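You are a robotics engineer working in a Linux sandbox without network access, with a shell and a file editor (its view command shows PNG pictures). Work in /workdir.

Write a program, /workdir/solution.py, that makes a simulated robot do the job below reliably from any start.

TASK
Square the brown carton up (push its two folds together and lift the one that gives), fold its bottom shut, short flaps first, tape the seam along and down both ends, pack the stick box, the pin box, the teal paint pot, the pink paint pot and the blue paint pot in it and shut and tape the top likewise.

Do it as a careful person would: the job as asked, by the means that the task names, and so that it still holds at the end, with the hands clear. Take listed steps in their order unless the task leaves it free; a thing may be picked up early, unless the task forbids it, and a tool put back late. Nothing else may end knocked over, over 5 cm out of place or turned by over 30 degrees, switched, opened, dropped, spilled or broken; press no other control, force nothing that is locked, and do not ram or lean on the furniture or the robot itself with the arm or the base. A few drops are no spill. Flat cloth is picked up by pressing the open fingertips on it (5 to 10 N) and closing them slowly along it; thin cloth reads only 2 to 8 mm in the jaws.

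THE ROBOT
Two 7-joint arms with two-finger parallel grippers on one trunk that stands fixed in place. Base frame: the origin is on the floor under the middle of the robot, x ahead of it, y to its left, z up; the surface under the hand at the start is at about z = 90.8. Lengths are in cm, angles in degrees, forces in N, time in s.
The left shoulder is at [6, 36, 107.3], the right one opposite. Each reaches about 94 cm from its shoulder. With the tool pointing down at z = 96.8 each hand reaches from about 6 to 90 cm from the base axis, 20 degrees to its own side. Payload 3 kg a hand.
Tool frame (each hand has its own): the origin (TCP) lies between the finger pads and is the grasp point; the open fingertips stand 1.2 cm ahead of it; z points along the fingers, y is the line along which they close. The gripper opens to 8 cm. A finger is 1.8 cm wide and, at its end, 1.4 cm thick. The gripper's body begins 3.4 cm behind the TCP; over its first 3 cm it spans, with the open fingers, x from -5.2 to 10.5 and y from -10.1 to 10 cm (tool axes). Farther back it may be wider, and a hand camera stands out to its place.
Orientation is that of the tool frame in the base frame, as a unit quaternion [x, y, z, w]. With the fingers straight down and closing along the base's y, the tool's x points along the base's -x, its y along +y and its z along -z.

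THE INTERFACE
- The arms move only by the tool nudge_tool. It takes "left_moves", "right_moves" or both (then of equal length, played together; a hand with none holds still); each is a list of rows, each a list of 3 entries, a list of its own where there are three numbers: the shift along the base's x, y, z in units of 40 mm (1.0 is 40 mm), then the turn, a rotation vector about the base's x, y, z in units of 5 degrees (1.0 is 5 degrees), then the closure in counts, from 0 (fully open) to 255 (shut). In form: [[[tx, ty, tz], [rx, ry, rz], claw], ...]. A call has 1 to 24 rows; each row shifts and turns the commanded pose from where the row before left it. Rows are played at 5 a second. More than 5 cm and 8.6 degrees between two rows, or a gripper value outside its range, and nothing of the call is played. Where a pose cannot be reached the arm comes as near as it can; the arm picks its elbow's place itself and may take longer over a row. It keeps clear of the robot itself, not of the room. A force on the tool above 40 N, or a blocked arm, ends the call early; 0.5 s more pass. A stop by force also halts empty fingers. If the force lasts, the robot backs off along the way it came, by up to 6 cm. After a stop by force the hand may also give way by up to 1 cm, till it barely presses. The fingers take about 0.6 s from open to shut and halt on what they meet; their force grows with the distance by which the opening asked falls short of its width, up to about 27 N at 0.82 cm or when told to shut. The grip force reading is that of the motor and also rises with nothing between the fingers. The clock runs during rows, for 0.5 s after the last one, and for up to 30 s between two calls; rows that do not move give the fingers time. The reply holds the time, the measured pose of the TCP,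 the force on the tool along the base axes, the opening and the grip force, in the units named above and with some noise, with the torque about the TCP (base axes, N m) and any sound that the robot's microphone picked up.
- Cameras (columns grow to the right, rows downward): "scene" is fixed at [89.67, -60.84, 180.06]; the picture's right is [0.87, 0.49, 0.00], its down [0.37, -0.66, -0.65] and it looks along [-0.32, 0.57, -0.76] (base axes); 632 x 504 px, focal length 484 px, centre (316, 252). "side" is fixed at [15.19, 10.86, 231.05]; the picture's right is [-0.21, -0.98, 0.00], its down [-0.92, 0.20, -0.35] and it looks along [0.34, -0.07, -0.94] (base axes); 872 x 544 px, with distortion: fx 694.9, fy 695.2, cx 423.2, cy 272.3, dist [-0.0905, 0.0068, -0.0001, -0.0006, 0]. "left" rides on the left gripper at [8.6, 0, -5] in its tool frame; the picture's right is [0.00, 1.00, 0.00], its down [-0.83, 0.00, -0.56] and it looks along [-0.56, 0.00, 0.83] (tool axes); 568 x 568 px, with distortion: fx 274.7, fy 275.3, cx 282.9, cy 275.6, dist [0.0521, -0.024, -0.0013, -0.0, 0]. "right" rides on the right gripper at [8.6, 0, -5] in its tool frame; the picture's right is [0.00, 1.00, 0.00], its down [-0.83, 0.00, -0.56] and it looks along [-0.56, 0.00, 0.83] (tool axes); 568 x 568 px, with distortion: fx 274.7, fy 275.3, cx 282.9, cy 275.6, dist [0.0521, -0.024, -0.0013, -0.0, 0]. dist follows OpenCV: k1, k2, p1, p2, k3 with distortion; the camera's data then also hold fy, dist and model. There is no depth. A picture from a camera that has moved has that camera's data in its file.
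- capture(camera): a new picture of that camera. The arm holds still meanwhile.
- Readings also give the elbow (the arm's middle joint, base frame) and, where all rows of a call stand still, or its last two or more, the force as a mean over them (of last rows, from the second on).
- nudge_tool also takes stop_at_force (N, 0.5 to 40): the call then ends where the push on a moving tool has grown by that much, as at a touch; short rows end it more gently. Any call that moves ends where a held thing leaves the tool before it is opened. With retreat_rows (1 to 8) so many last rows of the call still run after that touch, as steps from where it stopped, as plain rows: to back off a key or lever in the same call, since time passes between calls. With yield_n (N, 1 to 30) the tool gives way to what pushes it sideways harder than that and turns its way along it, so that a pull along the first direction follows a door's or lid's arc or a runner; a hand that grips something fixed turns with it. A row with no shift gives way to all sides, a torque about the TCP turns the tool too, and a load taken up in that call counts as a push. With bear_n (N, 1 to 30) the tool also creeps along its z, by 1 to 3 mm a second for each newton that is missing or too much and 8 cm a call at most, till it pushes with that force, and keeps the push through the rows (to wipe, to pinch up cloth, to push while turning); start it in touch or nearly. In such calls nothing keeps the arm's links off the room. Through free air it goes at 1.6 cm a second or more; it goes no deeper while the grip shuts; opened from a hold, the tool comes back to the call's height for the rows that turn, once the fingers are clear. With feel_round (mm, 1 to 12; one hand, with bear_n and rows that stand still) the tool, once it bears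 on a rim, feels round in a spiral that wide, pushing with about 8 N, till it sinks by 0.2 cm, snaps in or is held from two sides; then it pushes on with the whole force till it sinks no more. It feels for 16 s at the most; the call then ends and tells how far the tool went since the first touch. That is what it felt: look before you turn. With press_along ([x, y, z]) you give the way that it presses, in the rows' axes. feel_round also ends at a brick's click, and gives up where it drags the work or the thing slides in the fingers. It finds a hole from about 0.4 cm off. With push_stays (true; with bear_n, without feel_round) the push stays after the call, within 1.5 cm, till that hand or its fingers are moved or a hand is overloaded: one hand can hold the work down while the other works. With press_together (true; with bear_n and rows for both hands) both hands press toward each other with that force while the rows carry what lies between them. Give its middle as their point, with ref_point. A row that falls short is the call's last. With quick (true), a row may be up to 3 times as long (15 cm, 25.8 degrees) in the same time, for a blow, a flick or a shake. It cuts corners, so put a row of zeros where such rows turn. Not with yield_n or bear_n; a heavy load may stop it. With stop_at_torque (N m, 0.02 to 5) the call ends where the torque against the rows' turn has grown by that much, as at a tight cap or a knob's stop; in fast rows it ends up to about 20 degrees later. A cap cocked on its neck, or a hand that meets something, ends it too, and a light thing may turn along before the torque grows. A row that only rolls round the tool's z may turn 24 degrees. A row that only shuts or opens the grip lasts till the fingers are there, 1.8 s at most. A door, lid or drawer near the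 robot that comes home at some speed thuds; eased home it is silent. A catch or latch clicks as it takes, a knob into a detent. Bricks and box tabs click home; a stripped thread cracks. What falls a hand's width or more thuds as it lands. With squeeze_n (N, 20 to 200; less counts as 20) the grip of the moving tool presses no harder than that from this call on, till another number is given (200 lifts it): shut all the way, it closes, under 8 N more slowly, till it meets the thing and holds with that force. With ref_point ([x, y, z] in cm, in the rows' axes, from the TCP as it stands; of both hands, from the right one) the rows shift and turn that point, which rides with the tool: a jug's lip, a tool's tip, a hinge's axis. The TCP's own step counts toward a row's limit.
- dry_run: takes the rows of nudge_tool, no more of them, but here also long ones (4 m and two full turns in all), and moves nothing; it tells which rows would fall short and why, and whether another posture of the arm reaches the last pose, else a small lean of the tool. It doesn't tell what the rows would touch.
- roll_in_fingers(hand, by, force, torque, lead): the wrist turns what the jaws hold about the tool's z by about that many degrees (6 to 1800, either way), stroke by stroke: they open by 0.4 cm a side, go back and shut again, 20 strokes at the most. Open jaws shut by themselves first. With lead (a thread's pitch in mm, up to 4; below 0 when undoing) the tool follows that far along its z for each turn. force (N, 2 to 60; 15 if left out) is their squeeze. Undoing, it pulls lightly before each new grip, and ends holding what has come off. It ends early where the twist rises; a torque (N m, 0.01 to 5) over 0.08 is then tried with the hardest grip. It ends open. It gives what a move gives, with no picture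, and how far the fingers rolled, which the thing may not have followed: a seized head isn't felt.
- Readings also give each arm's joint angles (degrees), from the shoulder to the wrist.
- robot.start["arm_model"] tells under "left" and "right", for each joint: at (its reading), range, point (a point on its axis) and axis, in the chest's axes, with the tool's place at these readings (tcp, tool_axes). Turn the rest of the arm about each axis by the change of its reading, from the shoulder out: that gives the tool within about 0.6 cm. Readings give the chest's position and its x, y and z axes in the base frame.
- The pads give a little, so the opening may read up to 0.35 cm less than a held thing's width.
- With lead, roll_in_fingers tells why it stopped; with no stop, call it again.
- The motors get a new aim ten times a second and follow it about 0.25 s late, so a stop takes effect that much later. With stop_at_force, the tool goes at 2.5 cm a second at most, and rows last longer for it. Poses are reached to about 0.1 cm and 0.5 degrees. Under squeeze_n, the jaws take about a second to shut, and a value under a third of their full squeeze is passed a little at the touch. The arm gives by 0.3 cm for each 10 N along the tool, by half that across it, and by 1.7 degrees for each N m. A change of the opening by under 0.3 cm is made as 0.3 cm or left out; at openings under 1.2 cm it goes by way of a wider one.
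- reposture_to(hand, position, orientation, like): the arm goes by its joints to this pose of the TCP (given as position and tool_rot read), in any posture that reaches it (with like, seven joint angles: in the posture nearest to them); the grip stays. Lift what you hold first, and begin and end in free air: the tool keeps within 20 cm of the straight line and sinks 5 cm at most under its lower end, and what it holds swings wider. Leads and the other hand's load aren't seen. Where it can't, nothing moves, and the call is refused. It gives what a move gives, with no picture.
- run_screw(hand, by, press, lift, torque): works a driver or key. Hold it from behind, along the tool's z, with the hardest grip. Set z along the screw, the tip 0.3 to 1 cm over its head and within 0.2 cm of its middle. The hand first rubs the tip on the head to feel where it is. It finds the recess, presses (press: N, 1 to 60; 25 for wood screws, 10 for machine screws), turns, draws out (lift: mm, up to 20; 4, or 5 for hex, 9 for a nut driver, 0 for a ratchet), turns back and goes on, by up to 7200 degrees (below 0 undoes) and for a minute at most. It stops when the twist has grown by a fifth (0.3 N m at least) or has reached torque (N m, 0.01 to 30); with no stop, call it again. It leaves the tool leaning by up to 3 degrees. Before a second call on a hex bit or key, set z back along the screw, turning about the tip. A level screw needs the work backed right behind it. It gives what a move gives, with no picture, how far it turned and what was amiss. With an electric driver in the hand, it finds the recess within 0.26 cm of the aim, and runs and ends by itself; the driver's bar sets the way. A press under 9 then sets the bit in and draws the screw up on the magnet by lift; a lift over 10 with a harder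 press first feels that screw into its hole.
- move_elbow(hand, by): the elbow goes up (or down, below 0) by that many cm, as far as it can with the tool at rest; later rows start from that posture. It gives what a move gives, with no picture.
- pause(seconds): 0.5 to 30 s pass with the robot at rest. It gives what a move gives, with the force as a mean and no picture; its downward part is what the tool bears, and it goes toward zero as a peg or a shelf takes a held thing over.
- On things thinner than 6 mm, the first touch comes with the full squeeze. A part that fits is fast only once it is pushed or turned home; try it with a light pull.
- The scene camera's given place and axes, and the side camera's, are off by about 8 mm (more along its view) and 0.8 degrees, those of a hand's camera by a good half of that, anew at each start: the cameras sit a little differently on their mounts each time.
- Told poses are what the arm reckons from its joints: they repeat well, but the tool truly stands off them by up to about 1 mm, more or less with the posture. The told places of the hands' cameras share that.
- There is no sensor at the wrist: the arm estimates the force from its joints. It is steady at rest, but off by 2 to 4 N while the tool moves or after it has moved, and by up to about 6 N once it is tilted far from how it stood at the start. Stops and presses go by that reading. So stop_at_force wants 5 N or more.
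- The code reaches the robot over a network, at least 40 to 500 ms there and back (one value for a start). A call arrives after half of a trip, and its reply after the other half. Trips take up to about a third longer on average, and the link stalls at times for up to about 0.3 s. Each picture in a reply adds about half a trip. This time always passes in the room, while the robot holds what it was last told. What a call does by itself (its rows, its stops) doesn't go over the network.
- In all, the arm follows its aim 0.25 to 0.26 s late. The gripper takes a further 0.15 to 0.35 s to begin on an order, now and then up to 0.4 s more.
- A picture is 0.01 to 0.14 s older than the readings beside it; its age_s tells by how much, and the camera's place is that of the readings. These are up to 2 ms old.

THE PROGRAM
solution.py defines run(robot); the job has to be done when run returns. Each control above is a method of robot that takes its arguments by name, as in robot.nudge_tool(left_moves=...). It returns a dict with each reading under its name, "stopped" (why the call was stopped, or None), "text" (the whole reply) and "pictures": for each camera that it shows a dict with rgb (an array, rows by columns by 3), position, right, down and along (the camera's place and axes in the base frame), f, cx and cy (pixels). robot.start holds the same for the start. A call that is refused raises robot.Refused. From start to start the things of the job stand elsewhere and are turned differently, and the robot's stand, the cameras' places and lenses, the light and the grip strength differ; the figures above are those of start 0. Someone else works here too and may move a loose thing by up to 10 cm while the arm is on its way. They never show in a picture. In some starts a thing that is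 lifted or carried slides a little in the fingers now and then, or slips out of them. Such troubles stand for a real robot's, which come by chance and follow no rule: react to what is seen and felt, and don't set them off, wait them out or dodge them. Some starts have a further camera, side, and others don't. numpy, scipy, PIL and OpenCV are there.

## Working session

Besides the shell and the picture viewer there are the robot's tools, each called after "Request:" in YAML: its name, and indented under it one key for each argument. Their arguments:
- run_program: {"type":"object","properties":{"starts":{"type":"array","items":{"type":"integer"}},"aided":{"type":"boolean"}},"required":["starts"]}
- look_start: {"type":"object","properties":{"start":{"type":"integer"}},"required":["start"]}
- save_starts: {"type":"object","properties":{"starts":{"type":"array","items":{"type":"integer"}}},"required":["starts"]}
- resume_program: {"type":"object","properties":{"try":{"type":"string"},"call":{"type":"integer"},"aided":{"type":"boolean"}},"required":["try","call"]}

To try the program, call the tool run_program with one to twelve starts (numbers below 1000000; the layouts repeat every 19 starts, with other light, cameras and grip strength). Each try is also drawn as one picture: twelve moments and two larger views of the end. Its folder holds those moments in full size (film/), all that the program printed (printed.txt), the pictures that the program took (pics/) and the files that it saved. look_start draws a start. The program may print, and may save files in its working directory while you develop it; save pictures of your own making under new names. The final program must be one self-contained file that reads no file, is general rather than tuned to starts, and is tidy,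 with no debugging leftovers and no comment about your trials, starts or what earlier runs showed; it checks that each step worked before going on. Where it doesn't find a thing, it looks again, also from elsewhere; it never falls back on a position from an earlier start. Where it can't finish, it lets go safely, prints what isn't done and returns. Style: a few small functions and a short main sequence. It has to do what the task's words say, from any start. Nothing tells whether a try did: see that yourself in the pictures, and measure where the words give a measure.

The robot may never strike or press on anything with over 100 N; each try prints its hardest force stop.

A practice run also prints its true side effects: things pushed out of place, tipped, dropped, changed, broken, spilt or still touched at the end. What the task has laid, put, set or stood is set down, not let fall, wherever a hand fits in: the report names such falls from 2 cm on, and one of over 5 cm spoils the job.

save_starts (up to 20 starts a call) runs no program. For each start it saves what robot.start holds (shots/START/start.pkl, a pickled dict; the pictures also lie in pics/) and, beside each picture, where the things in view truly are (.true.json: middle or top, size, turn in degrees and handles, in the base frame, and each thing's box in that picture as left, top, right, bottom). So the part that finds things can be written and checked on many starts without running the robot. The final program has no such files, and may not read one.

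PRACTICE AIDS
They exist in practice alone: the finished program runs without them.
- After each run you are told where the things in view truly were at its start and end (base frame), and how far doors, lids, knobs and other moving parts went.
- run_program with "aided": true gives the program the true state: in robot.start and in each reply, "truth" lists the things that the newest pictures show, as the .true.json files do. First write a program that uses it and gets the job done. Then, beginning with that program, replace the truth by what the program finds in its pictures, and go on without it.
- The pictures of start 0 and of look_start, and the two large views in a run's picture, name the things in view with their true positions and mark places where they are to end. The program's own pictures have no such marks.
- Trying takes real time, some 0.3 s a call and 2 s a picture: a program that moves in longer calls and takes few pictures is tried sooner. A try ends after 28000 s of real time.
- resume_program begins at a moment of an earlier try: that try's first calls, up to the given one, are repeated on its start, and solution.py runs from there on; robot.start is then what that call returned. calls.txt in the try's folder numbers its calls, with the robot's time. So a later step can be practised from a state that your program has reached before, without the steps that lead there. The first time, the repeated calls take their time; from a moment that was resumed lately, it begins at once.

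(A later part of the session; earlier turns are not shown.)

```bash
cd /workdir; ls dev; wc dev/*.py
```

```text
cam.py
core.py
crop.py
db.pkl
dbg.py
erect.py
fake.py
grid.py
kin.py
last.sh
lastc.py
lay.py
lib0.py
main.py
mk.sh
mkdb.py
mont.py
off.py
pack.py
plan.py
plot.py
py.sh
see.py
sim.py
stands.py
steps.py
t.py
t_all.py
t_chain.py
t_flip.py
t_long1.py
t_long2.py
t_pack.py
t_pinch.py
t_short.py
t_square.py
t_stand.py
vis.py
walls.py
    33     92   1944 dev/cam.py
   261   1256  10799 dev/core.py
    15     43    747 dev/crop.py
    48    280   3523 dev/dbg.py
   121    690   5852 dev/erect.py
    42    178   2532 dev/fake.py
    13     79    931 dev/grid.py
    18     61   1148 dev/kin.py
     8     37    440 dev/lastc.py
    15     68    884 dev/lay.py
   151    492   7778 dev/lib0.py
    44    145   1466 dev/main.py
    21    109   1303 dev/mkdb.py
    18     65    870 dev/mont.py
     3      8    148 dev/off.py
   248   1484  13109 dev/pack.py
    28    139   1819 dev/plan.py
    20     83   1463 dev/plot.py
   388   2546  20391 dev/see.py
    15     69    774 dev/sim.py
    13     79   1056 dev/stands.py
   223   1279  10580 dev/steps.py
     4     11    121 dev/t.py
     4     11    121 dev/t_all.py
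    11     18    505 dev/t_chain.py
    11     16    434 dev/t_flip.py
    19     52   1010 dev/t_long1.py
    28     91   1744 dev/t_long2.py
    10     38    521 dev/t_pack.py
    13     23    727 dev/t_pinch.py
    28    115   1780 dev/t_short.py
    26     61   1295 dev/t_square.py
    25     94   1507 dev/t_stand.py
    13     60   1002 dev/vis.py
    12     44    709 dev/walls.py
  1950   9916 101033 total
```

```bash
cd /workdir; cat dev/core.py dev/see.py
```

```text
"""Erects a flat carton, tapes its bottom, packs five things in it and tapes its top.

Lengths are in cm, angles in degrees, forces in N. A pose is a pair (position, rotation matrix).
"""
from contextlib import suppress
from itertools import cycle, islice, product

import cv2
import numpy as np
from scipy.optimize import least_squares, minimize
from scipy.spatial.transform import Rotation

HANDS = ("left", "right")
SIDE = {"left": 1, "right": -1}
X, Y, Z = np.eye(3)


class Failed(Exception):
    """A step did not work."""


class Moved(Failed):
    """A thing has been moved, or has left the fingers."""


# ---------------------------------------------------------------- geometry

def vec(*values):
    return np.array(values, float)


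def sin(angle):
    return np.sin(np.radians(angle))


def cos(angle):
    return np.cos(np.radians(angle))


def norm(v):
    return np.linalg.norm(v, axis=-1)


def rot(axis, angle):
    return cv2.Rodrigues(np.asarray(axis, float) * np.radians(angle) / norm(axis))[0]


def turn_between(start, end):
    return Rotation.from_matrix(end @ start.T).as_rotvec(degrees=True)


def tool(along, camera):
    """The tool's rotation, given the way its fingers point and the side its camera is on."""
    z = along / norm(along)
    y = np.cross(z, camera)
    y /= norm(y)
    return np.column_stack([np.cross(y, z), y, z])


def leaning(azimuth, lean):
    """The tool pointing down with its camera toward an azimuth, then tipped so that the camera comes on top."""
    return rot(Z, azimuth) @ rot(Y, -lean) @ tool(-Z, X)


def lifted(pose, by):
    return pose[0] + by * Z, pose[1]


def between(start, end, step, turn):
    """Poses from start (left out) to end, at most `step` and `turn` apart."""
    shift, twist = end[0] - start[0], turn_between(start[1], end[1])
    n = int(np.ceil(max(norm(shift) / step, norm(twist) / turn, 1) - 1e-6))
    return [(start[0] + shift * k, Rotation.from_rotvec(twist * k, degrees=True).as_matrix() @ start[1])
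            for k in np.arange(1, n + 1) / n]


class Site:
    """A frame that stands upright at a place, turned by a yaw."""

    def __init__(self, at, yaw):
        self.at, self.yaw, self.axes = vec(*at), yaw, rot(Z, yaw)

    def world(self, points):
        return self.at + np.asarray(points, float) @ self.axes.T

    def local(self, points):
        return (np.asarray(points, float) - self.at) @ self.axes

    def moved(self, shift, turn=0):
        return Site(self.world(shift), self.yaw + turn)

    def toward(self, other, share):
        return Site(self.at + (other.at - self.at) * share, self.yaw + (other.yaw - self.yaw) * share)

    def pose(self, point, rotation, tip=(0, 0, 0)):
        """The pose that brings the tool's point `tip` to a point of this frame."""
        return self.world(point - rotation @ vec(*tip)), self.axes @ rotation


# ---------------------------------------------------------------- arms

class Arm:
    """The kinematics of one arm, for choosing postures and testing reach."""

    def __init__(self, model, chest):
        self.model, self.chest = model, vec(*chest)
        self.low, self.high = np.array(model["range"], float).T + [[4], [-4]]
        self.low[3] = 28
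        self.shoulder = self.forward(model["at"])[2][1]

    def forward(self, joints):
        rotation, shift, points, axes = np.eye(3), self.chest, [], []
        for axis, point, angle, zero in zip(self.model["axis"], self.model["point"], joints, self.model["at"]):
            points.append(rotation @ point + shift)
            axes.append(rotation @ axis)
            rotation = rotation @ rot(axis, angle - zero)
            shift = points[-1] - rotation @ point
        return (rotation @ self.model["tcp"] + shift, rotation @ np.transpose(self.model["tool_axes"]),
                np.array(points), np.array(axes))

    def inverse(self, joints, pose, elbow=None):
        """The joints near the given ones that reach the pose, or None; `elbow` fixes the third joint."""
        for _ in range(40):
            tcp, rotation, points, axes = self.forward(joints)
            slope = np.vstack([np.cross(axes, tcp - points).T, 20 * axes.T])
            error = np.r_[pose[0] - tcp, 20 * np.radians(turn_between(rotation, pose[1]))]
            if elbow is not None:
                slope = np.vstack([slope, 20 * np.eye(7)[2]])
                error = np.r_[error, 20 * np.radians(elbow - joints[2])]
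            if norm(error) < 0.05:
                return joints
            step = np.degrees(slope.T @ np.linalg.solve(slope @ slope.T + np.eye(len(error)), error))
            joints = np.clip(joints + step * min(1, 25 / abs(step).max()), self.low, self.high)
        return None

    def follow(self, joints, way):
        """The joints along a way of poses, or None where it can't be followed."""
        trail = [joints]
        for start, end in zip(way, way[1:]):
            for pose in between(start, end, 5, 12):
                trail.append(self.inverse(trail[-1], pose))
                if trail[-1] is None:
                    return None
        return np.array(trail)

    def spans(self, pose):
        """A quick test of whether the wrist would be within the arm's length."""
        offset = (self.shoulder - pose[0]) @ pose[1]
        return np.hypot(norm(offset[:2]) - 8.8, offset[2] + 21) < 71.4

    def leftmost(self, joints, counter):
        """How far the forearm, or the elbow once it is well ahead of the trunk, reaches past the counter's left end."""
        tcp, rotation, points, axes = self.forward(joints)
        elbow = counter.local(points[3])
        forearm = counter.local([points[5], points[5] - 7.5 * axes[5], tcp - 22 * rotation[:, 2]])
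        return max(elbow[1] + 11.5 + min(0, elbow[0] + 30), forearm[:, 1].max() + 6)

    def posture(self, way, counter):
        """The joints at a way's first pose from which it can be followed, tucked in so as to stay off the wall.

        Also tells how far the arm then reaches past the counter's end; that is infinite where the way can't be followed.
        """
        best = None, np.inf
        for elbow in (0, -20, -40, -60, 20):
            for forearm, wrist in product((0, -100, 100), (-45, -150, 60)):
                joints = self.inverse(vec(20 - elbow / 2, 10, elbow, 100, forearm, 70, wrist), way[0], elbow)
                trail = None if joints is None else self.follow(joints, way)
                if trail is not None:
                    sway = max(self.leftmost(step, counter) for step in trail)
                    best = min(best, (joints, sway), key=lambda option: option[1])
                    break
            if best[1] < -2:
                break
        return best


class Rig:
    """The robot, moved by absolute poses."""

    def __init__(self, robot):
        self.robot, self.reply = robot, robot.start
        self.arm = {h: Arm(robot.start["arm_model"][h], robot.start["chest position"]) for h in HANDS}
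        self.aim = {h: self.pose(h) for h in HANDS}
        self.opening = {h: 8.0 for h in HANDS}
        self.counter, self.heard = None, ""

    def pose(self, hand):
        return vec(*self.reply[hand + "_position"]), Rotation.from_quat(self.reply[hand + "_tool_rot"]).as_matrix()

    def force(self, hand):
        return vec(*self.reply[hand + "_contact_force"])

    def width(self, hand):
        return self.reply[hand + "_gripper_width"]

    def move(self, step=4.0, turn=8.0, touch=None, squeeze=None, **ways):
        """Leads one or both hands through lists of poses. With `touch`, tells whether that force stopped them."""
        rows = {h: [] for h in ways}
        for poses in zip(*ways.values()):
            n = max(len(between(self.aim[h], pose, step, turn)) for h, pose in zip(ways, poses))
            for h, pose in zip(ways, poses):
                shift, twist = pose[0] - self.aim[h][0], turn_between(self.aim[h][1], pose[1])
                rows[h] += [[list(shift / n / 4), list(twist / n / 5), round(255 * (1 - self.opening[h] / 8))]] * n
                self.aim[h] = pose
        options = {"stop_at_force": touch} if touch else {"squeeze_n": squeeze} if squeeze else {}
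        for first in range(0, max(map(len, rows.values())), 24):
            self.reply = self.robot.nudge_tool(**{h + "_moves": rows[h][first:first + 24] for h in ways}, **options)
            self.heard += self.reply.get("heard") or ""
            why = self.reply["stopped"] or "".join(str(v) for k, v in self.reply.items() if "reach" in k)
            if why:
                self.aim.update({h: self.pose(h) for h in ways})
                if "left the tool" in why:
                    raise Moved(why)
                if touch and self.reply["stopped"]:
                    return True
                raise Failed("the arm was stopped: " + why)
        return False

    def both(self, pairs, **options):
        self.move(left=[pair[0] for pair in pairs], right=[pair[1] for pair in pairs], **options)

    def shift(self, hand, by, **options):
        return self.move(**{hand: [(self.aim[hand][0] + by, self.aim[hand][1])]}, **options)

    def press(self, hand, force):
        """Presses down until the hand bears about this force."""
        for _ in range(8):
            missing = force - self.force(hand)[2]
            if missing < 1.5:
                break
            self.shift(hand, -Z * min(0.5, missing / 22))

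    def grip(self, squeeze=200, **openings):
        self.opening.update(openings)
        self.move(**{h: [self.aim[h]] * 5 for h in openings}, squeeze=squeeze)

    def can_follow(self, hand, way):
        return all(map(self.arm[hand].spans, way)) and self.arm[hand].posture(way, self.counter)[1] < -0.5

    def ready_both(self, pairs):
        for i, hand in enumerate(HANDS):
            self.ready(hand, [pair[i] for pair in pairs])

    def pinch(self, *hands):
        """Shuts the hands on card."""
        self.grip(**dict.fromkeys(hands, 0))
        if not all(0.15 < self.width(hand) < 0.6 for hand in hands):
            raise Failed("a flap isn't in the fingers")

    def ready(self, hand, way):
        """Goes through free air to a way's first pose, in a posture that suits the whole way."""
        joints = self.arm[hand].posture(way, self.counter)[0]
        if joints is None:
            raise Failed(f"the {hand} hand can't reach {way[-1][0].round()}")
        self.reply = self.robot.reposture_to(hand=hand, position=list(way[0][0]), like=list(joints),
                                             orientation=list(Rotation.from_matrix(way[0][1]).as_quat()))
        self.aim[hand] = way[0]
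        if self.reply["stopped"]:
            self.aim[hand] = self.pose(hand)
            raise (Moved if "left the tool" in self.reply["stopped"] else Failed)(self.reply["stopped"])



# ---------------------------------------------------------------- seeing

# Hue, its tolerance and the least saturation, in the plane of log(red / green) and log(blue / green).
COLOURS = {"carton": (306, 22, 0.17), "tape": (299, 14, 0.56), "tape gun": (133, 20, 0.27),
           "stick box": (282, 17, 0.5), "pin box": (213, 19, 0.22),
           "teal paint pot": (176, 16, 0.35), "pink paint pot": (40, 25, 0.5), "blue paint pot": (110, 16, 0.3)}


def tints(picture):
    light = np.log(cv2.GaussianBlur(picture["rgb"].astype(np.float32), (0, 0), 0.8) + 6)
    return light[..., ::2] - light[..., 1:2]


def white_of(picture):
    """The tint of the bright surfaces in a picture."""
    usable, blue = picture["rgb"].max(-1) < 250, picture["rgb"][..., 2]
    return np.median(tints(picture)[usable & (blue >= np.percentile(blue[usable], 60))], axis=0)


class View:
    """A picture with its camera. `mount` corrects the camera's told place by a shift and a small turn."""

    def __init__(self, camera, picture, white, mount):
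        self.camera, self.mount, self.tint = camera, mount, tints(picture) - white
        self.light = picture["rgb"][..., 1] / np.float32(np.percentile(picture["rgb"][..., 1], 85))
        self.at, self.axes = picture["position"], np.column_stack([picture[k] for k in ("right", "down", "along")])
        self.focal, self.centre = vec(picture["f"], picture.get("fy", picture["f"])), vec(picture["cx"], picture["cy"])
        self.bend = picture.get("dist", np.zeros(5))

    def local(self, points, mount=None):
        shift, turn = np.split(self.mount if mount is None else mount, 2)
        seen = (points - self.at) @ self.axes
        return seen + shift + np.cross(np.radians(turn), seen)

    def pixels(self, seen):
        flat = seen[..., :2] / np.maximum(seen[..., 2:], 1)
        square, skew = np.minimum((flat ** 2).sum(-1, keepdims=True), 2.2), self.bend[3:1:-1]
        swell = 1 + self.bend[0] * square + self.bend[1] * square ** 2 + 2 * (flat @ skew)[..., None]
        return (flat * swell + skew * square) * self.focal + self.centre

    def shows(self, pixels):
        """Which pixels are in the picture and not behind the camera's own hand."""
        flat = (pixels - self.centre) / self.focal
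        hidden = (flat[..., 1] > 0.78) | (flat[..., 1] > 0.26) & (abs(flat[..., 0]) > 0.3)
        return ((pixels > 3) & (pixels < vec(*self.light.shape[::-1]) - 4)).all(-1) & ~(hidden & (self.camera in HANDS))

    def likeness(self, colour):
        """A picture that is positive where this one has the colour."""
        hue, tolerance, saturation = COLOURS[colour]
        along, across = np.moveaxis(self.tint @ np.float32(rot(Z, hue)[:2, :2]), -1, 0)
        return np.minimum(along - saturation, along - abs(across) * cos(tolerance) / sin(tolerance)).astype(np.float32)

    def blobs(self, colour, height):
        """Where the largest bright patches of a colour would lie at this height."""
        mask = cv2.morphologyEx(np.uint8((self.likeness(colour) > 0) & (self.light > 0.3 * (colour == "carton"))),
                                cv2.MORPH_OPEN, np.ones((3, 3)))
        _, _, stats, centres = cv2.connectedComponentsWithStats(mask)
        chosen = [i for i in np.argsort(-stats[1:, 4])[:3] + 1 if stats[i, 4] > 60]
        rays = np.c_[(centres[chosen] - self.centre) / self.focal, np.ones(len(chosen))] @ self.axes.T
        return [self.at + ray * (height - self.at[2]) / ray[2] for ray in rays if ray[2] < -0.3]


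def sample(image, pixels):
    return cv2.remap(image, np.float32(pixels), None, cv2.INTER_LINEAR, borderMode=cv2.BORDER_REPLICATE)


def outline(view, parts):
    """Points along the visible outline of convex parts, as weights of their corners, and their outward normals."""
    corners = view.pixels(np.concatenate(parts))
    cover, unit, weights, normals, first = np.zeros_like(view.light), np.eye(len(corners)), [], [], 0
    for part in parts:
        hull = first + cv2.convexHull(np.float32(corners[first:first + len(part)]), returnPoints=False).ravel()
        cv2.fillConvexPoly(cover, np.int32(corners[hull].round()), 1)
        first += len(part)
        for a, b in zip(hull, np.roll(hull, -1)):
< truncated lines 339-360 >
...= (view.pixels(seen) * normals).sum(1) + offsets[np.arange(len(seen)), abs(offsets).argmin(1)]
    scale = np.clip(seen[:, 2] / 30, 0.3, 1)  # a pixel counts for less close up
    return lambda parts: ((view.pixels(weights @ np.concatenate(parts)) * normals).sum(1) - marks) * scale


def fit(views, colour, shape, guess, spread, reaches=(4, 3, 2, 1, 0.4, 0.2)):
    """Tunes the numbers of shape(numbers, view), from a guess good to about `spread`, till its outline is on the colour's edge.

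    Also gives the share of the outline that is.
    """
    numbers, likenesses = vec(*guess), [view.likeness(colour) for view in views]
    for reach in reaches:
        gaps = [edge_gaps(view, likeness, shape(numbers, view), reach) for view, likeness in zip(views, likenesses)]

        def misfit(numbers):
            return np.concatenate([gap(shape(numbers, view)) for view, gap in zip(views, gaps)])
        errors = misfit(numbers)
        if len(errors) < 12:
            return numbers, 0
        slopes = np.transpose([misfit(numbers + step / 100) - errors for step in np.diag(spread)]) * 100
        step = np.zeros(len(numbers))
        for _ in range(6):
            weighted = slopes.T / (1 + ((errors + slopes @ step) / (1 + 4 * reach)) ** 2) ** 2
            step = -np.linalg.solve(weighted @ slopes + 4 * np.eye(len(step)), weighted @ errors + 4 * (numbers - guess) / spread)
        numbers = numbers + step * spread
    return numbers, np.mean(abs(misfit(numbers)) < 2.2)


# ---------------------------------------------------------------- shapes

SIZES = {"blue paint pot": (4.8, 4.8, 4), "teal paint pot": (4.8, 4.8, 4), "pink paint pot": (4.8, 4.8, 4),
         "pin box": (8.5, 5, 3.6), "stick box": (15.5, 4.5, 2.8)}


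def lattice(xs, ys, zs):
    return np.array(list(product(xs, ys, zs)), float)


def disc(x, y, radius, heights):
    return np.array([(x + radius * cos(angle), y + radius * sin(angle), z) for angle in range(0, 360, 15) for z in heights])


SHAPES = {name: [disc(0, 0, 2.4, (3, 4)) if "pot" in name else lattice((-0.5, 0.5), (-0.5, 0.5), (0, 1)) * size]
          for name, size in SIZES.items()}
SHAPES["tape gun"] = [lattice((-5.6, 6.9), (-0.8, 0.8), (1.4, 4.4)), disc(12.9, 2.85, 3.55, [5.5])]


def panels(upper, lower, corner=90):
    """The carton's walls and flaps about its middle, the seam along y; each end's (short, long) flaps are folded by angles."""
    parts = []
    for side, long in product((0, 180), (0, 1)):
        at, turn, width, height = (8.5 * vec(sin(corner), -cos(corner), 0), 0, 12, 4.95) if long else (12 * Y, corner, 8.5, 4.6)
        flap = lattice((0, 0.35), (0.35 - width, width - 0.35), (0, 8.65))
        pieces = [lattice((0, 0.35), (-width, width), (-height, height))]
        pieces += [(flap @ rot(Y, folds[long]) + height * Z) * [1, 1, end] for end, folds in ((1, upper), (-1, lower))]
        parts += [Site([0, 0, 0], side).moved(at, turn).world(piece) for piece in pieces]
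    return np.array(parts)


def lying(corner):
    """The carton lying on a long wall, about the middle of that wall."""
    return (panels((0, 0), (0, 0), corner) + [0.35 + 8.5 * sin(corner), -8.5 * cos(corner), 0]) @ rot(Y, 90)


SHAPES["carton"] = lying(2)
BLOCKS = {name: [((0, 0, 0), size)] for name, size in SIZES.items()}
BLOCKS["tape gun"] = [((1, 0, 0), (13.5, 2.4, 4.5)), ((13, 2.7, 0), (9.5, 10.4, 5.8)), ((21, -2, 0), (8, 5.5, 5.6))]
BLOCKS["carton"] = [((0, -8.5, 0), (27.2, 41, 1.3))]
OPEN_CARTON = (20.5, 25, 19.3)


def footprint(site, size):
    return site.world(lattice(*(np.linspace(-side / 2, side / 2, int(side / 2) + 2) for side in size[:2]), [0]))


def room(points, solids):
    """The least distance of the points from upright blocks, each given as (site, size)."""
    gaps = [norm(np.maximum(abs(site.local(points)) - vec(*size) * [0.5, 0.5, 1], 0)).min() for site, size in solids]
    return min(gaps, default=np.inf)


HAND_BODY = np.vstack([lattice((-2.1, 2.1), np.linspace(-10, 10, 9), (-3.4, -10.5)),
                       lattice((-5.2, 8.2, 11), (-1.7, 1.7), (-4.3, -8.2)), lattice((-5, 5), (-5, 5), (-15, -20, -26))])


def hand_points(pose, opening):
    jaw = opening / 2
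    points = np.vstack([lattice((-0.9, 0.9), (-jaw - 1.4, -jaw, jaw, jaw + 1.4), [1.2]),
                        lattice((-1, 1), (-jaw - 2.2, jaw + 2.2), [-0.6]), HAND_BODY])
    return pose[0] + points @ pose[1].T


# ---------------------------------------------------------------- the bench

def find_counter(views, top, least):
    """The counter's front left corner, where it meets the wall; that lies left of the point `least`."""
    def contrast(site, line, inward):
        steps = [0] * 10
        for view in views:
            pixels = view.pixels(view.local(site.world([line + inward, line - inward])))
            inner, outer = sample(view.light, pixels)[:, view.shows(pixels).all(0)] + 0.05
            steps += list(np.log(inner / outer))
        return np.percentile(steps, (35, 55, 75)).mean()
    front = max((Site([x, 0, top], yaw) for x in range(40, 72) for yaw in np.arange(-18, 18.1, 1.2)),
                key=lambda site: contrast(site, lattice([0], range(-50, 40, 3), [0]), X))
    return max((front.moved(y * Y) for y in front.local(least)[1] + np.arange(0, 30, 0.5)),
               key=lambda site: contrast(site, lattice(range(2, 50), [0], [0]), -0.8 * Y))


class Bench:
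    """What the cameras have shown of the things on the counter."""

    def __init__(self, rig):
        self.rig, self.top, self.things, self.fixed = rig, rig.arm["left"].shoulder[2] - 16, {}, []
        self.white, self.mount = {}, {camera: np.zeros(6) for camera in rig.reply["pictures"]}
        self.station, self.foot, self.upright, self.corner, self.flaps = None, None, False, 90, (0, 0)

    def view(self, camera):
        picture = self.rig.robot.capture(camera=camera)["pictures"][camera]
        return View(camera, picture, self.white.setdefault(camera, white_of(picture)), self.mount[camera])

    def solids(self, *but):
        loose = [(site.moved(at), size) for name, site in self.things.items() if name not in but for at, size in BLOCKS[name]]
        return self.fixed + loose + ([(self.foot, OPEN_CARTON)] if self.foot else [])

    def find(self, name, views):
        """Notes where a thing lies, and tells whether the views show it."""
        parts, corners = SHAPES[name], np.concatenate(SHAPES[name])
        middle = (corners.min(0) + corners.max(0)) / 2
        seeds, points = [self.things[name]] if name in self.things else [], []
        for point in (point for view in views for point in view.blobs(name, self.top + middle[2])):
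            if 35 < point[0] < 112 and abs(point[1]) < 75 and all(norm(point - other) > 2.5 for other in points):
                points.append(point)
                seeds += [Site(point, yaw).moved(-middle) for yaw in ([0] if "pot" in name else (0, 30, -30, 60, -60, 90))]
        best = None, 0.55
        for seed in seeds:
            def shape(numbers, view):
                return [view.local(Site([*numbers[:2], self.top], numbers[2]).world(part)) for part in parts]
            showing = [view for view in views if view.shows(view.pixels(view.local(seed.world(middle))))]
            if showing and best[1] < 0.72:
                best = max(best, fit(showing, name, shape, vec(*seed.at[:2], seed.yaw), vec(8, 8, 40)), key=lambda f: f[1])
        if best[0] is not None:
            self.things[name] = Site([*best[0][:2], self.top], 0 if "pot" in name else best[0][2])
        V(self,name,best)
        return best[0] is not None

    def calibrate(self, views, doubt):
        """Finds how the hands' cameras sit from views of the flat carton, and the counter's height if that is in doubt."""
        def shape(numbers, view):
            mount = numbers[4:].reshape(2, 6)[HANDS.index(view.camera)]
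            return view.local(Site(numbers[:3], numbers[3]).world(SHAPES["carton"]), mount)
        flat = self.things["carton"]
        numbers, _ = fit(views, "carton", shape, np.r_[flat.at[:2], self.top, flat.yaw, np.zeros(12)],
                         vec(5, 5, doubt, 10, *[0.4, 0.4, 0.6, 0.4, 0.4, 0.4] * 2))
        self.top = numbers[2]
        self.mount["left"][:], self.mount["right"][:] = numbers[4:].reshape(2, 6)

    def rim(self):
        """The standing carton's frame at the height where its upper long flaps begin."""
        return self.foot.moved((10.15 if self.upright else 18.6) * Z)

    def find_carton(self, foot, flaps):
        """Notes where the carton stands, how square it is and how its upper flaps are folded; gives the views."""
        def shape(numbers, view):
            middle = Site([*numbers[:2], self.rim().at[2] - 4.95], numbers[2])
            return view.local(middle.world(panels(numbers[4:], [90 * self.upright] * 2, numbers[3])))
        self.foot, views, best = foot, [self.view(hand) for hand in HANDS], (None, 0.42)
        for shift in lattice((0, -7, 7), (0, -7, 7), (0, -20, 20)):
            if best[1] < 0.6:
                guess = np.r_[shift + [*foot.at[:2], foot.yaw], 90, flaps]
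                best = max(best, fit(views, "carton", shape, guess, vec(8, 8, 20, 4, 12, 12)), key=lambda f: f[1])
        if best[0] is None:
            raise Failed("the carton doesn't stand as it should")
        self.foot, self.corner, self.flaps = Site([*best[0][:2], self.top], best[0][2]), best[0][3], best[0][4:]
        V(self,'standing',best)
        return views

    def holds(self, name, view):
        """Whether a view shows a thing inside the open carton."""
        return any(room(point[None], [(self.foot, (17, 24, 10))]) == 0 for point in view.blobs(name, self.top + 4))

    def confirm(self, name, hands):
        """Looks at a thing again just before it is touched."""
        before, views = self.things[name], [self.view(hand) for hand in hands]
        if not self.find(name, views):
            raise Moved(f"the {name} isn't where it was")
        now = self.things[name]
        if norm(now.at - before.at) > 1.5 or "pot" not in name and abs(now.yaw - before.yaw) > 6:
            raise Moved(f"the {name} has been moved")
        return now


def rest(rig, bench, *hands):
    """Lifts the hands out of the way, to where their cameras see the carton."""
    for hand in hands or HANDS:
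        way = [rig.aim[hand]]
        while way[-1][0][2] < bench.top + 27:
            position, rotation = lifted(way[-1], 2)
            inward = (rig.arm[hand].shoulder - position) / 40
            way.append((position if rig.arm[hand].spans((position, rotation)) else position + inward, rotation))
        rig.opening[hand] = 8
        rig.move(**{hand: way})
        rig.ready(hand, [(bench.station.at + [-7, 18 * SIDE[hand], 38], leaning(135 * SIDE[hand], -12))])


def look_round(rig, bench, lookouts, hands=HANDS):
    views = []
    for x, y, z, azimuth, lean in lookouts:
        rig.move(**{h: [(vec(x, y * SIDE[h], bench.top + z), leaning(azimuth * SIDE[h], lean))] * 3 for h in hands})
        views += [bench.view(hand) for hand in hands]
    return views


def find_all(rig, bench, names, views, hands=HANDS):
    """Finds the named things, with further looks from other places for those that the views don't show."""
    for lookout in ((62, 24, 36, 190, -12), (66, 28, 32, 170, -22), (58, 22, 38, 150, -12), (66, 26, 33, 60, 0), None):
        names = [name for name in names if not bench.find(name, views) and not any(bench.find(name, [view]) for view in views)]
        if not names:
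            return
        views = look_round(rig, bench, [lookout], hands) if lookout else []
    raise Failed("can't see the " + ", the ".join(names))


def let_go(rig, bench, hands=HANDS):
    rig.grip(**{hand: min(8, rig.width(hand) + 1.5) for hand in hands})
    for hand in hands:
        rig.shift(hand, -6 * rig.aim[hand][1][:, 2], step=1.5)
    rest(rig, bench, *hands)


def keep_at(rig, bench, step, hands=HANDS):
    """Repeats a step until it tells that it is done; where something has moved, the hands let go and look anew."""
    for _ in range(16):
        try:
            if step(rig, bench):
                return
        except Moved as trouble:
            print(f"Looking again: {trouble}.")
            let_go(rig, bench, hands)
            find_all(rig, bench, list(bench.things) if "left" in hands else ["tape gun"], [], hands)
            rest(rig, bench, *hands)
            if bench.foot:
                bench.find_carton(bench.foot, bench.flaps)
    raise Failed("too many attempts")


def feel_counter(rig, bench):
    """The counter's height, by a touch of the right hand on a bare spot between the things."""
    flat = bench.things["carton"]
    spots = [spot for spot in flat.world(lattice(range(-18, 13, 3), range(-38, 24, 3), [0]))
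             if rig.counter.local(spot)[0] > 3 and rig.arm["right"].spans((spot + 18 * Z, AWAY))]
    poses = [(spot + 1.23 * Z, leaning(azimuth, 0)) for spot in spots for azimuth in (-90, -135, -180)]
    pose = max(poses, key=lambda pose: room(hand_points(pose, 0), bench.solids()) - abs(pose[0][1] + 20) / 15)
    rig.opening["right"] = 0
    rig.move(right=[lifted(pose, 14), lifted(pose, 1.8)], step=3)
    rig.shift("right", -3.6 * Z, step=0.1, touch=6)
    height = rig.pose("right")[0][2] - 1.23
    P(rig,'felt %.2f (%.2f) at %s'%(height,bench.top,pose[0].round()))
    rig.move(right=[lifted(pose, 16)], step=3)
    if abs(height - bench.top) > 1.2:
        raise Failed("the counter isn't felt where it is seen")
    return height


def survey(rig, bench):
    """Finds the counter and all that is on it."""
    views = look_round(rig, bench, [(56, 24, 37, 180, -10), (64, 18, 35, 90, 0), (64, 16, 33, 5, 0), (56, 22, 37, 150, 0),
                                    (64, 15, 13, 150, 0), (60, 22, 30, 130, 0)])
    find_all(rig, bench, ["carton"], views[:4])
    bench.calibrate(views, 3)
    find_all(rig, bench, SHAPES, views)
    rig.counter = find_counter(views, bench.top, max((site.at for site in bench.things.values()), key=Y.dot) + 3 * Y)
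    bench.top = feel_counter(rig, bench)
    bench.calibrate(views, 0.02)
    for name in SHAPES:
        bench.things[name].at[2] = bench.top
        bench.find(name, views)
    settle(rig, bench)


def settle(rig, bench):
    """Notes the room that the wall and the instruction card take, and picks the station where the carton is to stand."""
    middle = rig.counter.local(bench.things["carton"].world(-8.5 * Y))[1]
    ground = rig.counter.local(np.concatenate([footprint(*solid) for solid in bench.solids("tape gun")]))
    free_depth = max(38, ground[abs(ground[:, 1] - middle) < 33, 0].max() + 4)
    card, wall = rig.counter.moved([free_depth + 15, middle, 0]), rig.counter.moved([20, 10.5, 0])
    bench.fixed = [(card, (30, 48, 20)), (wall, (100, 20, 100))]
    y = np.clip(bench.things["tape gun"].at[1] + 34, -4, 4)
    edge = rig.counter.world((y - rig.counter.at[1]) * Y)[0]
    bench.station = Site([np.clip(edge + 11, 66, 68), y, bench.top], 0)
```

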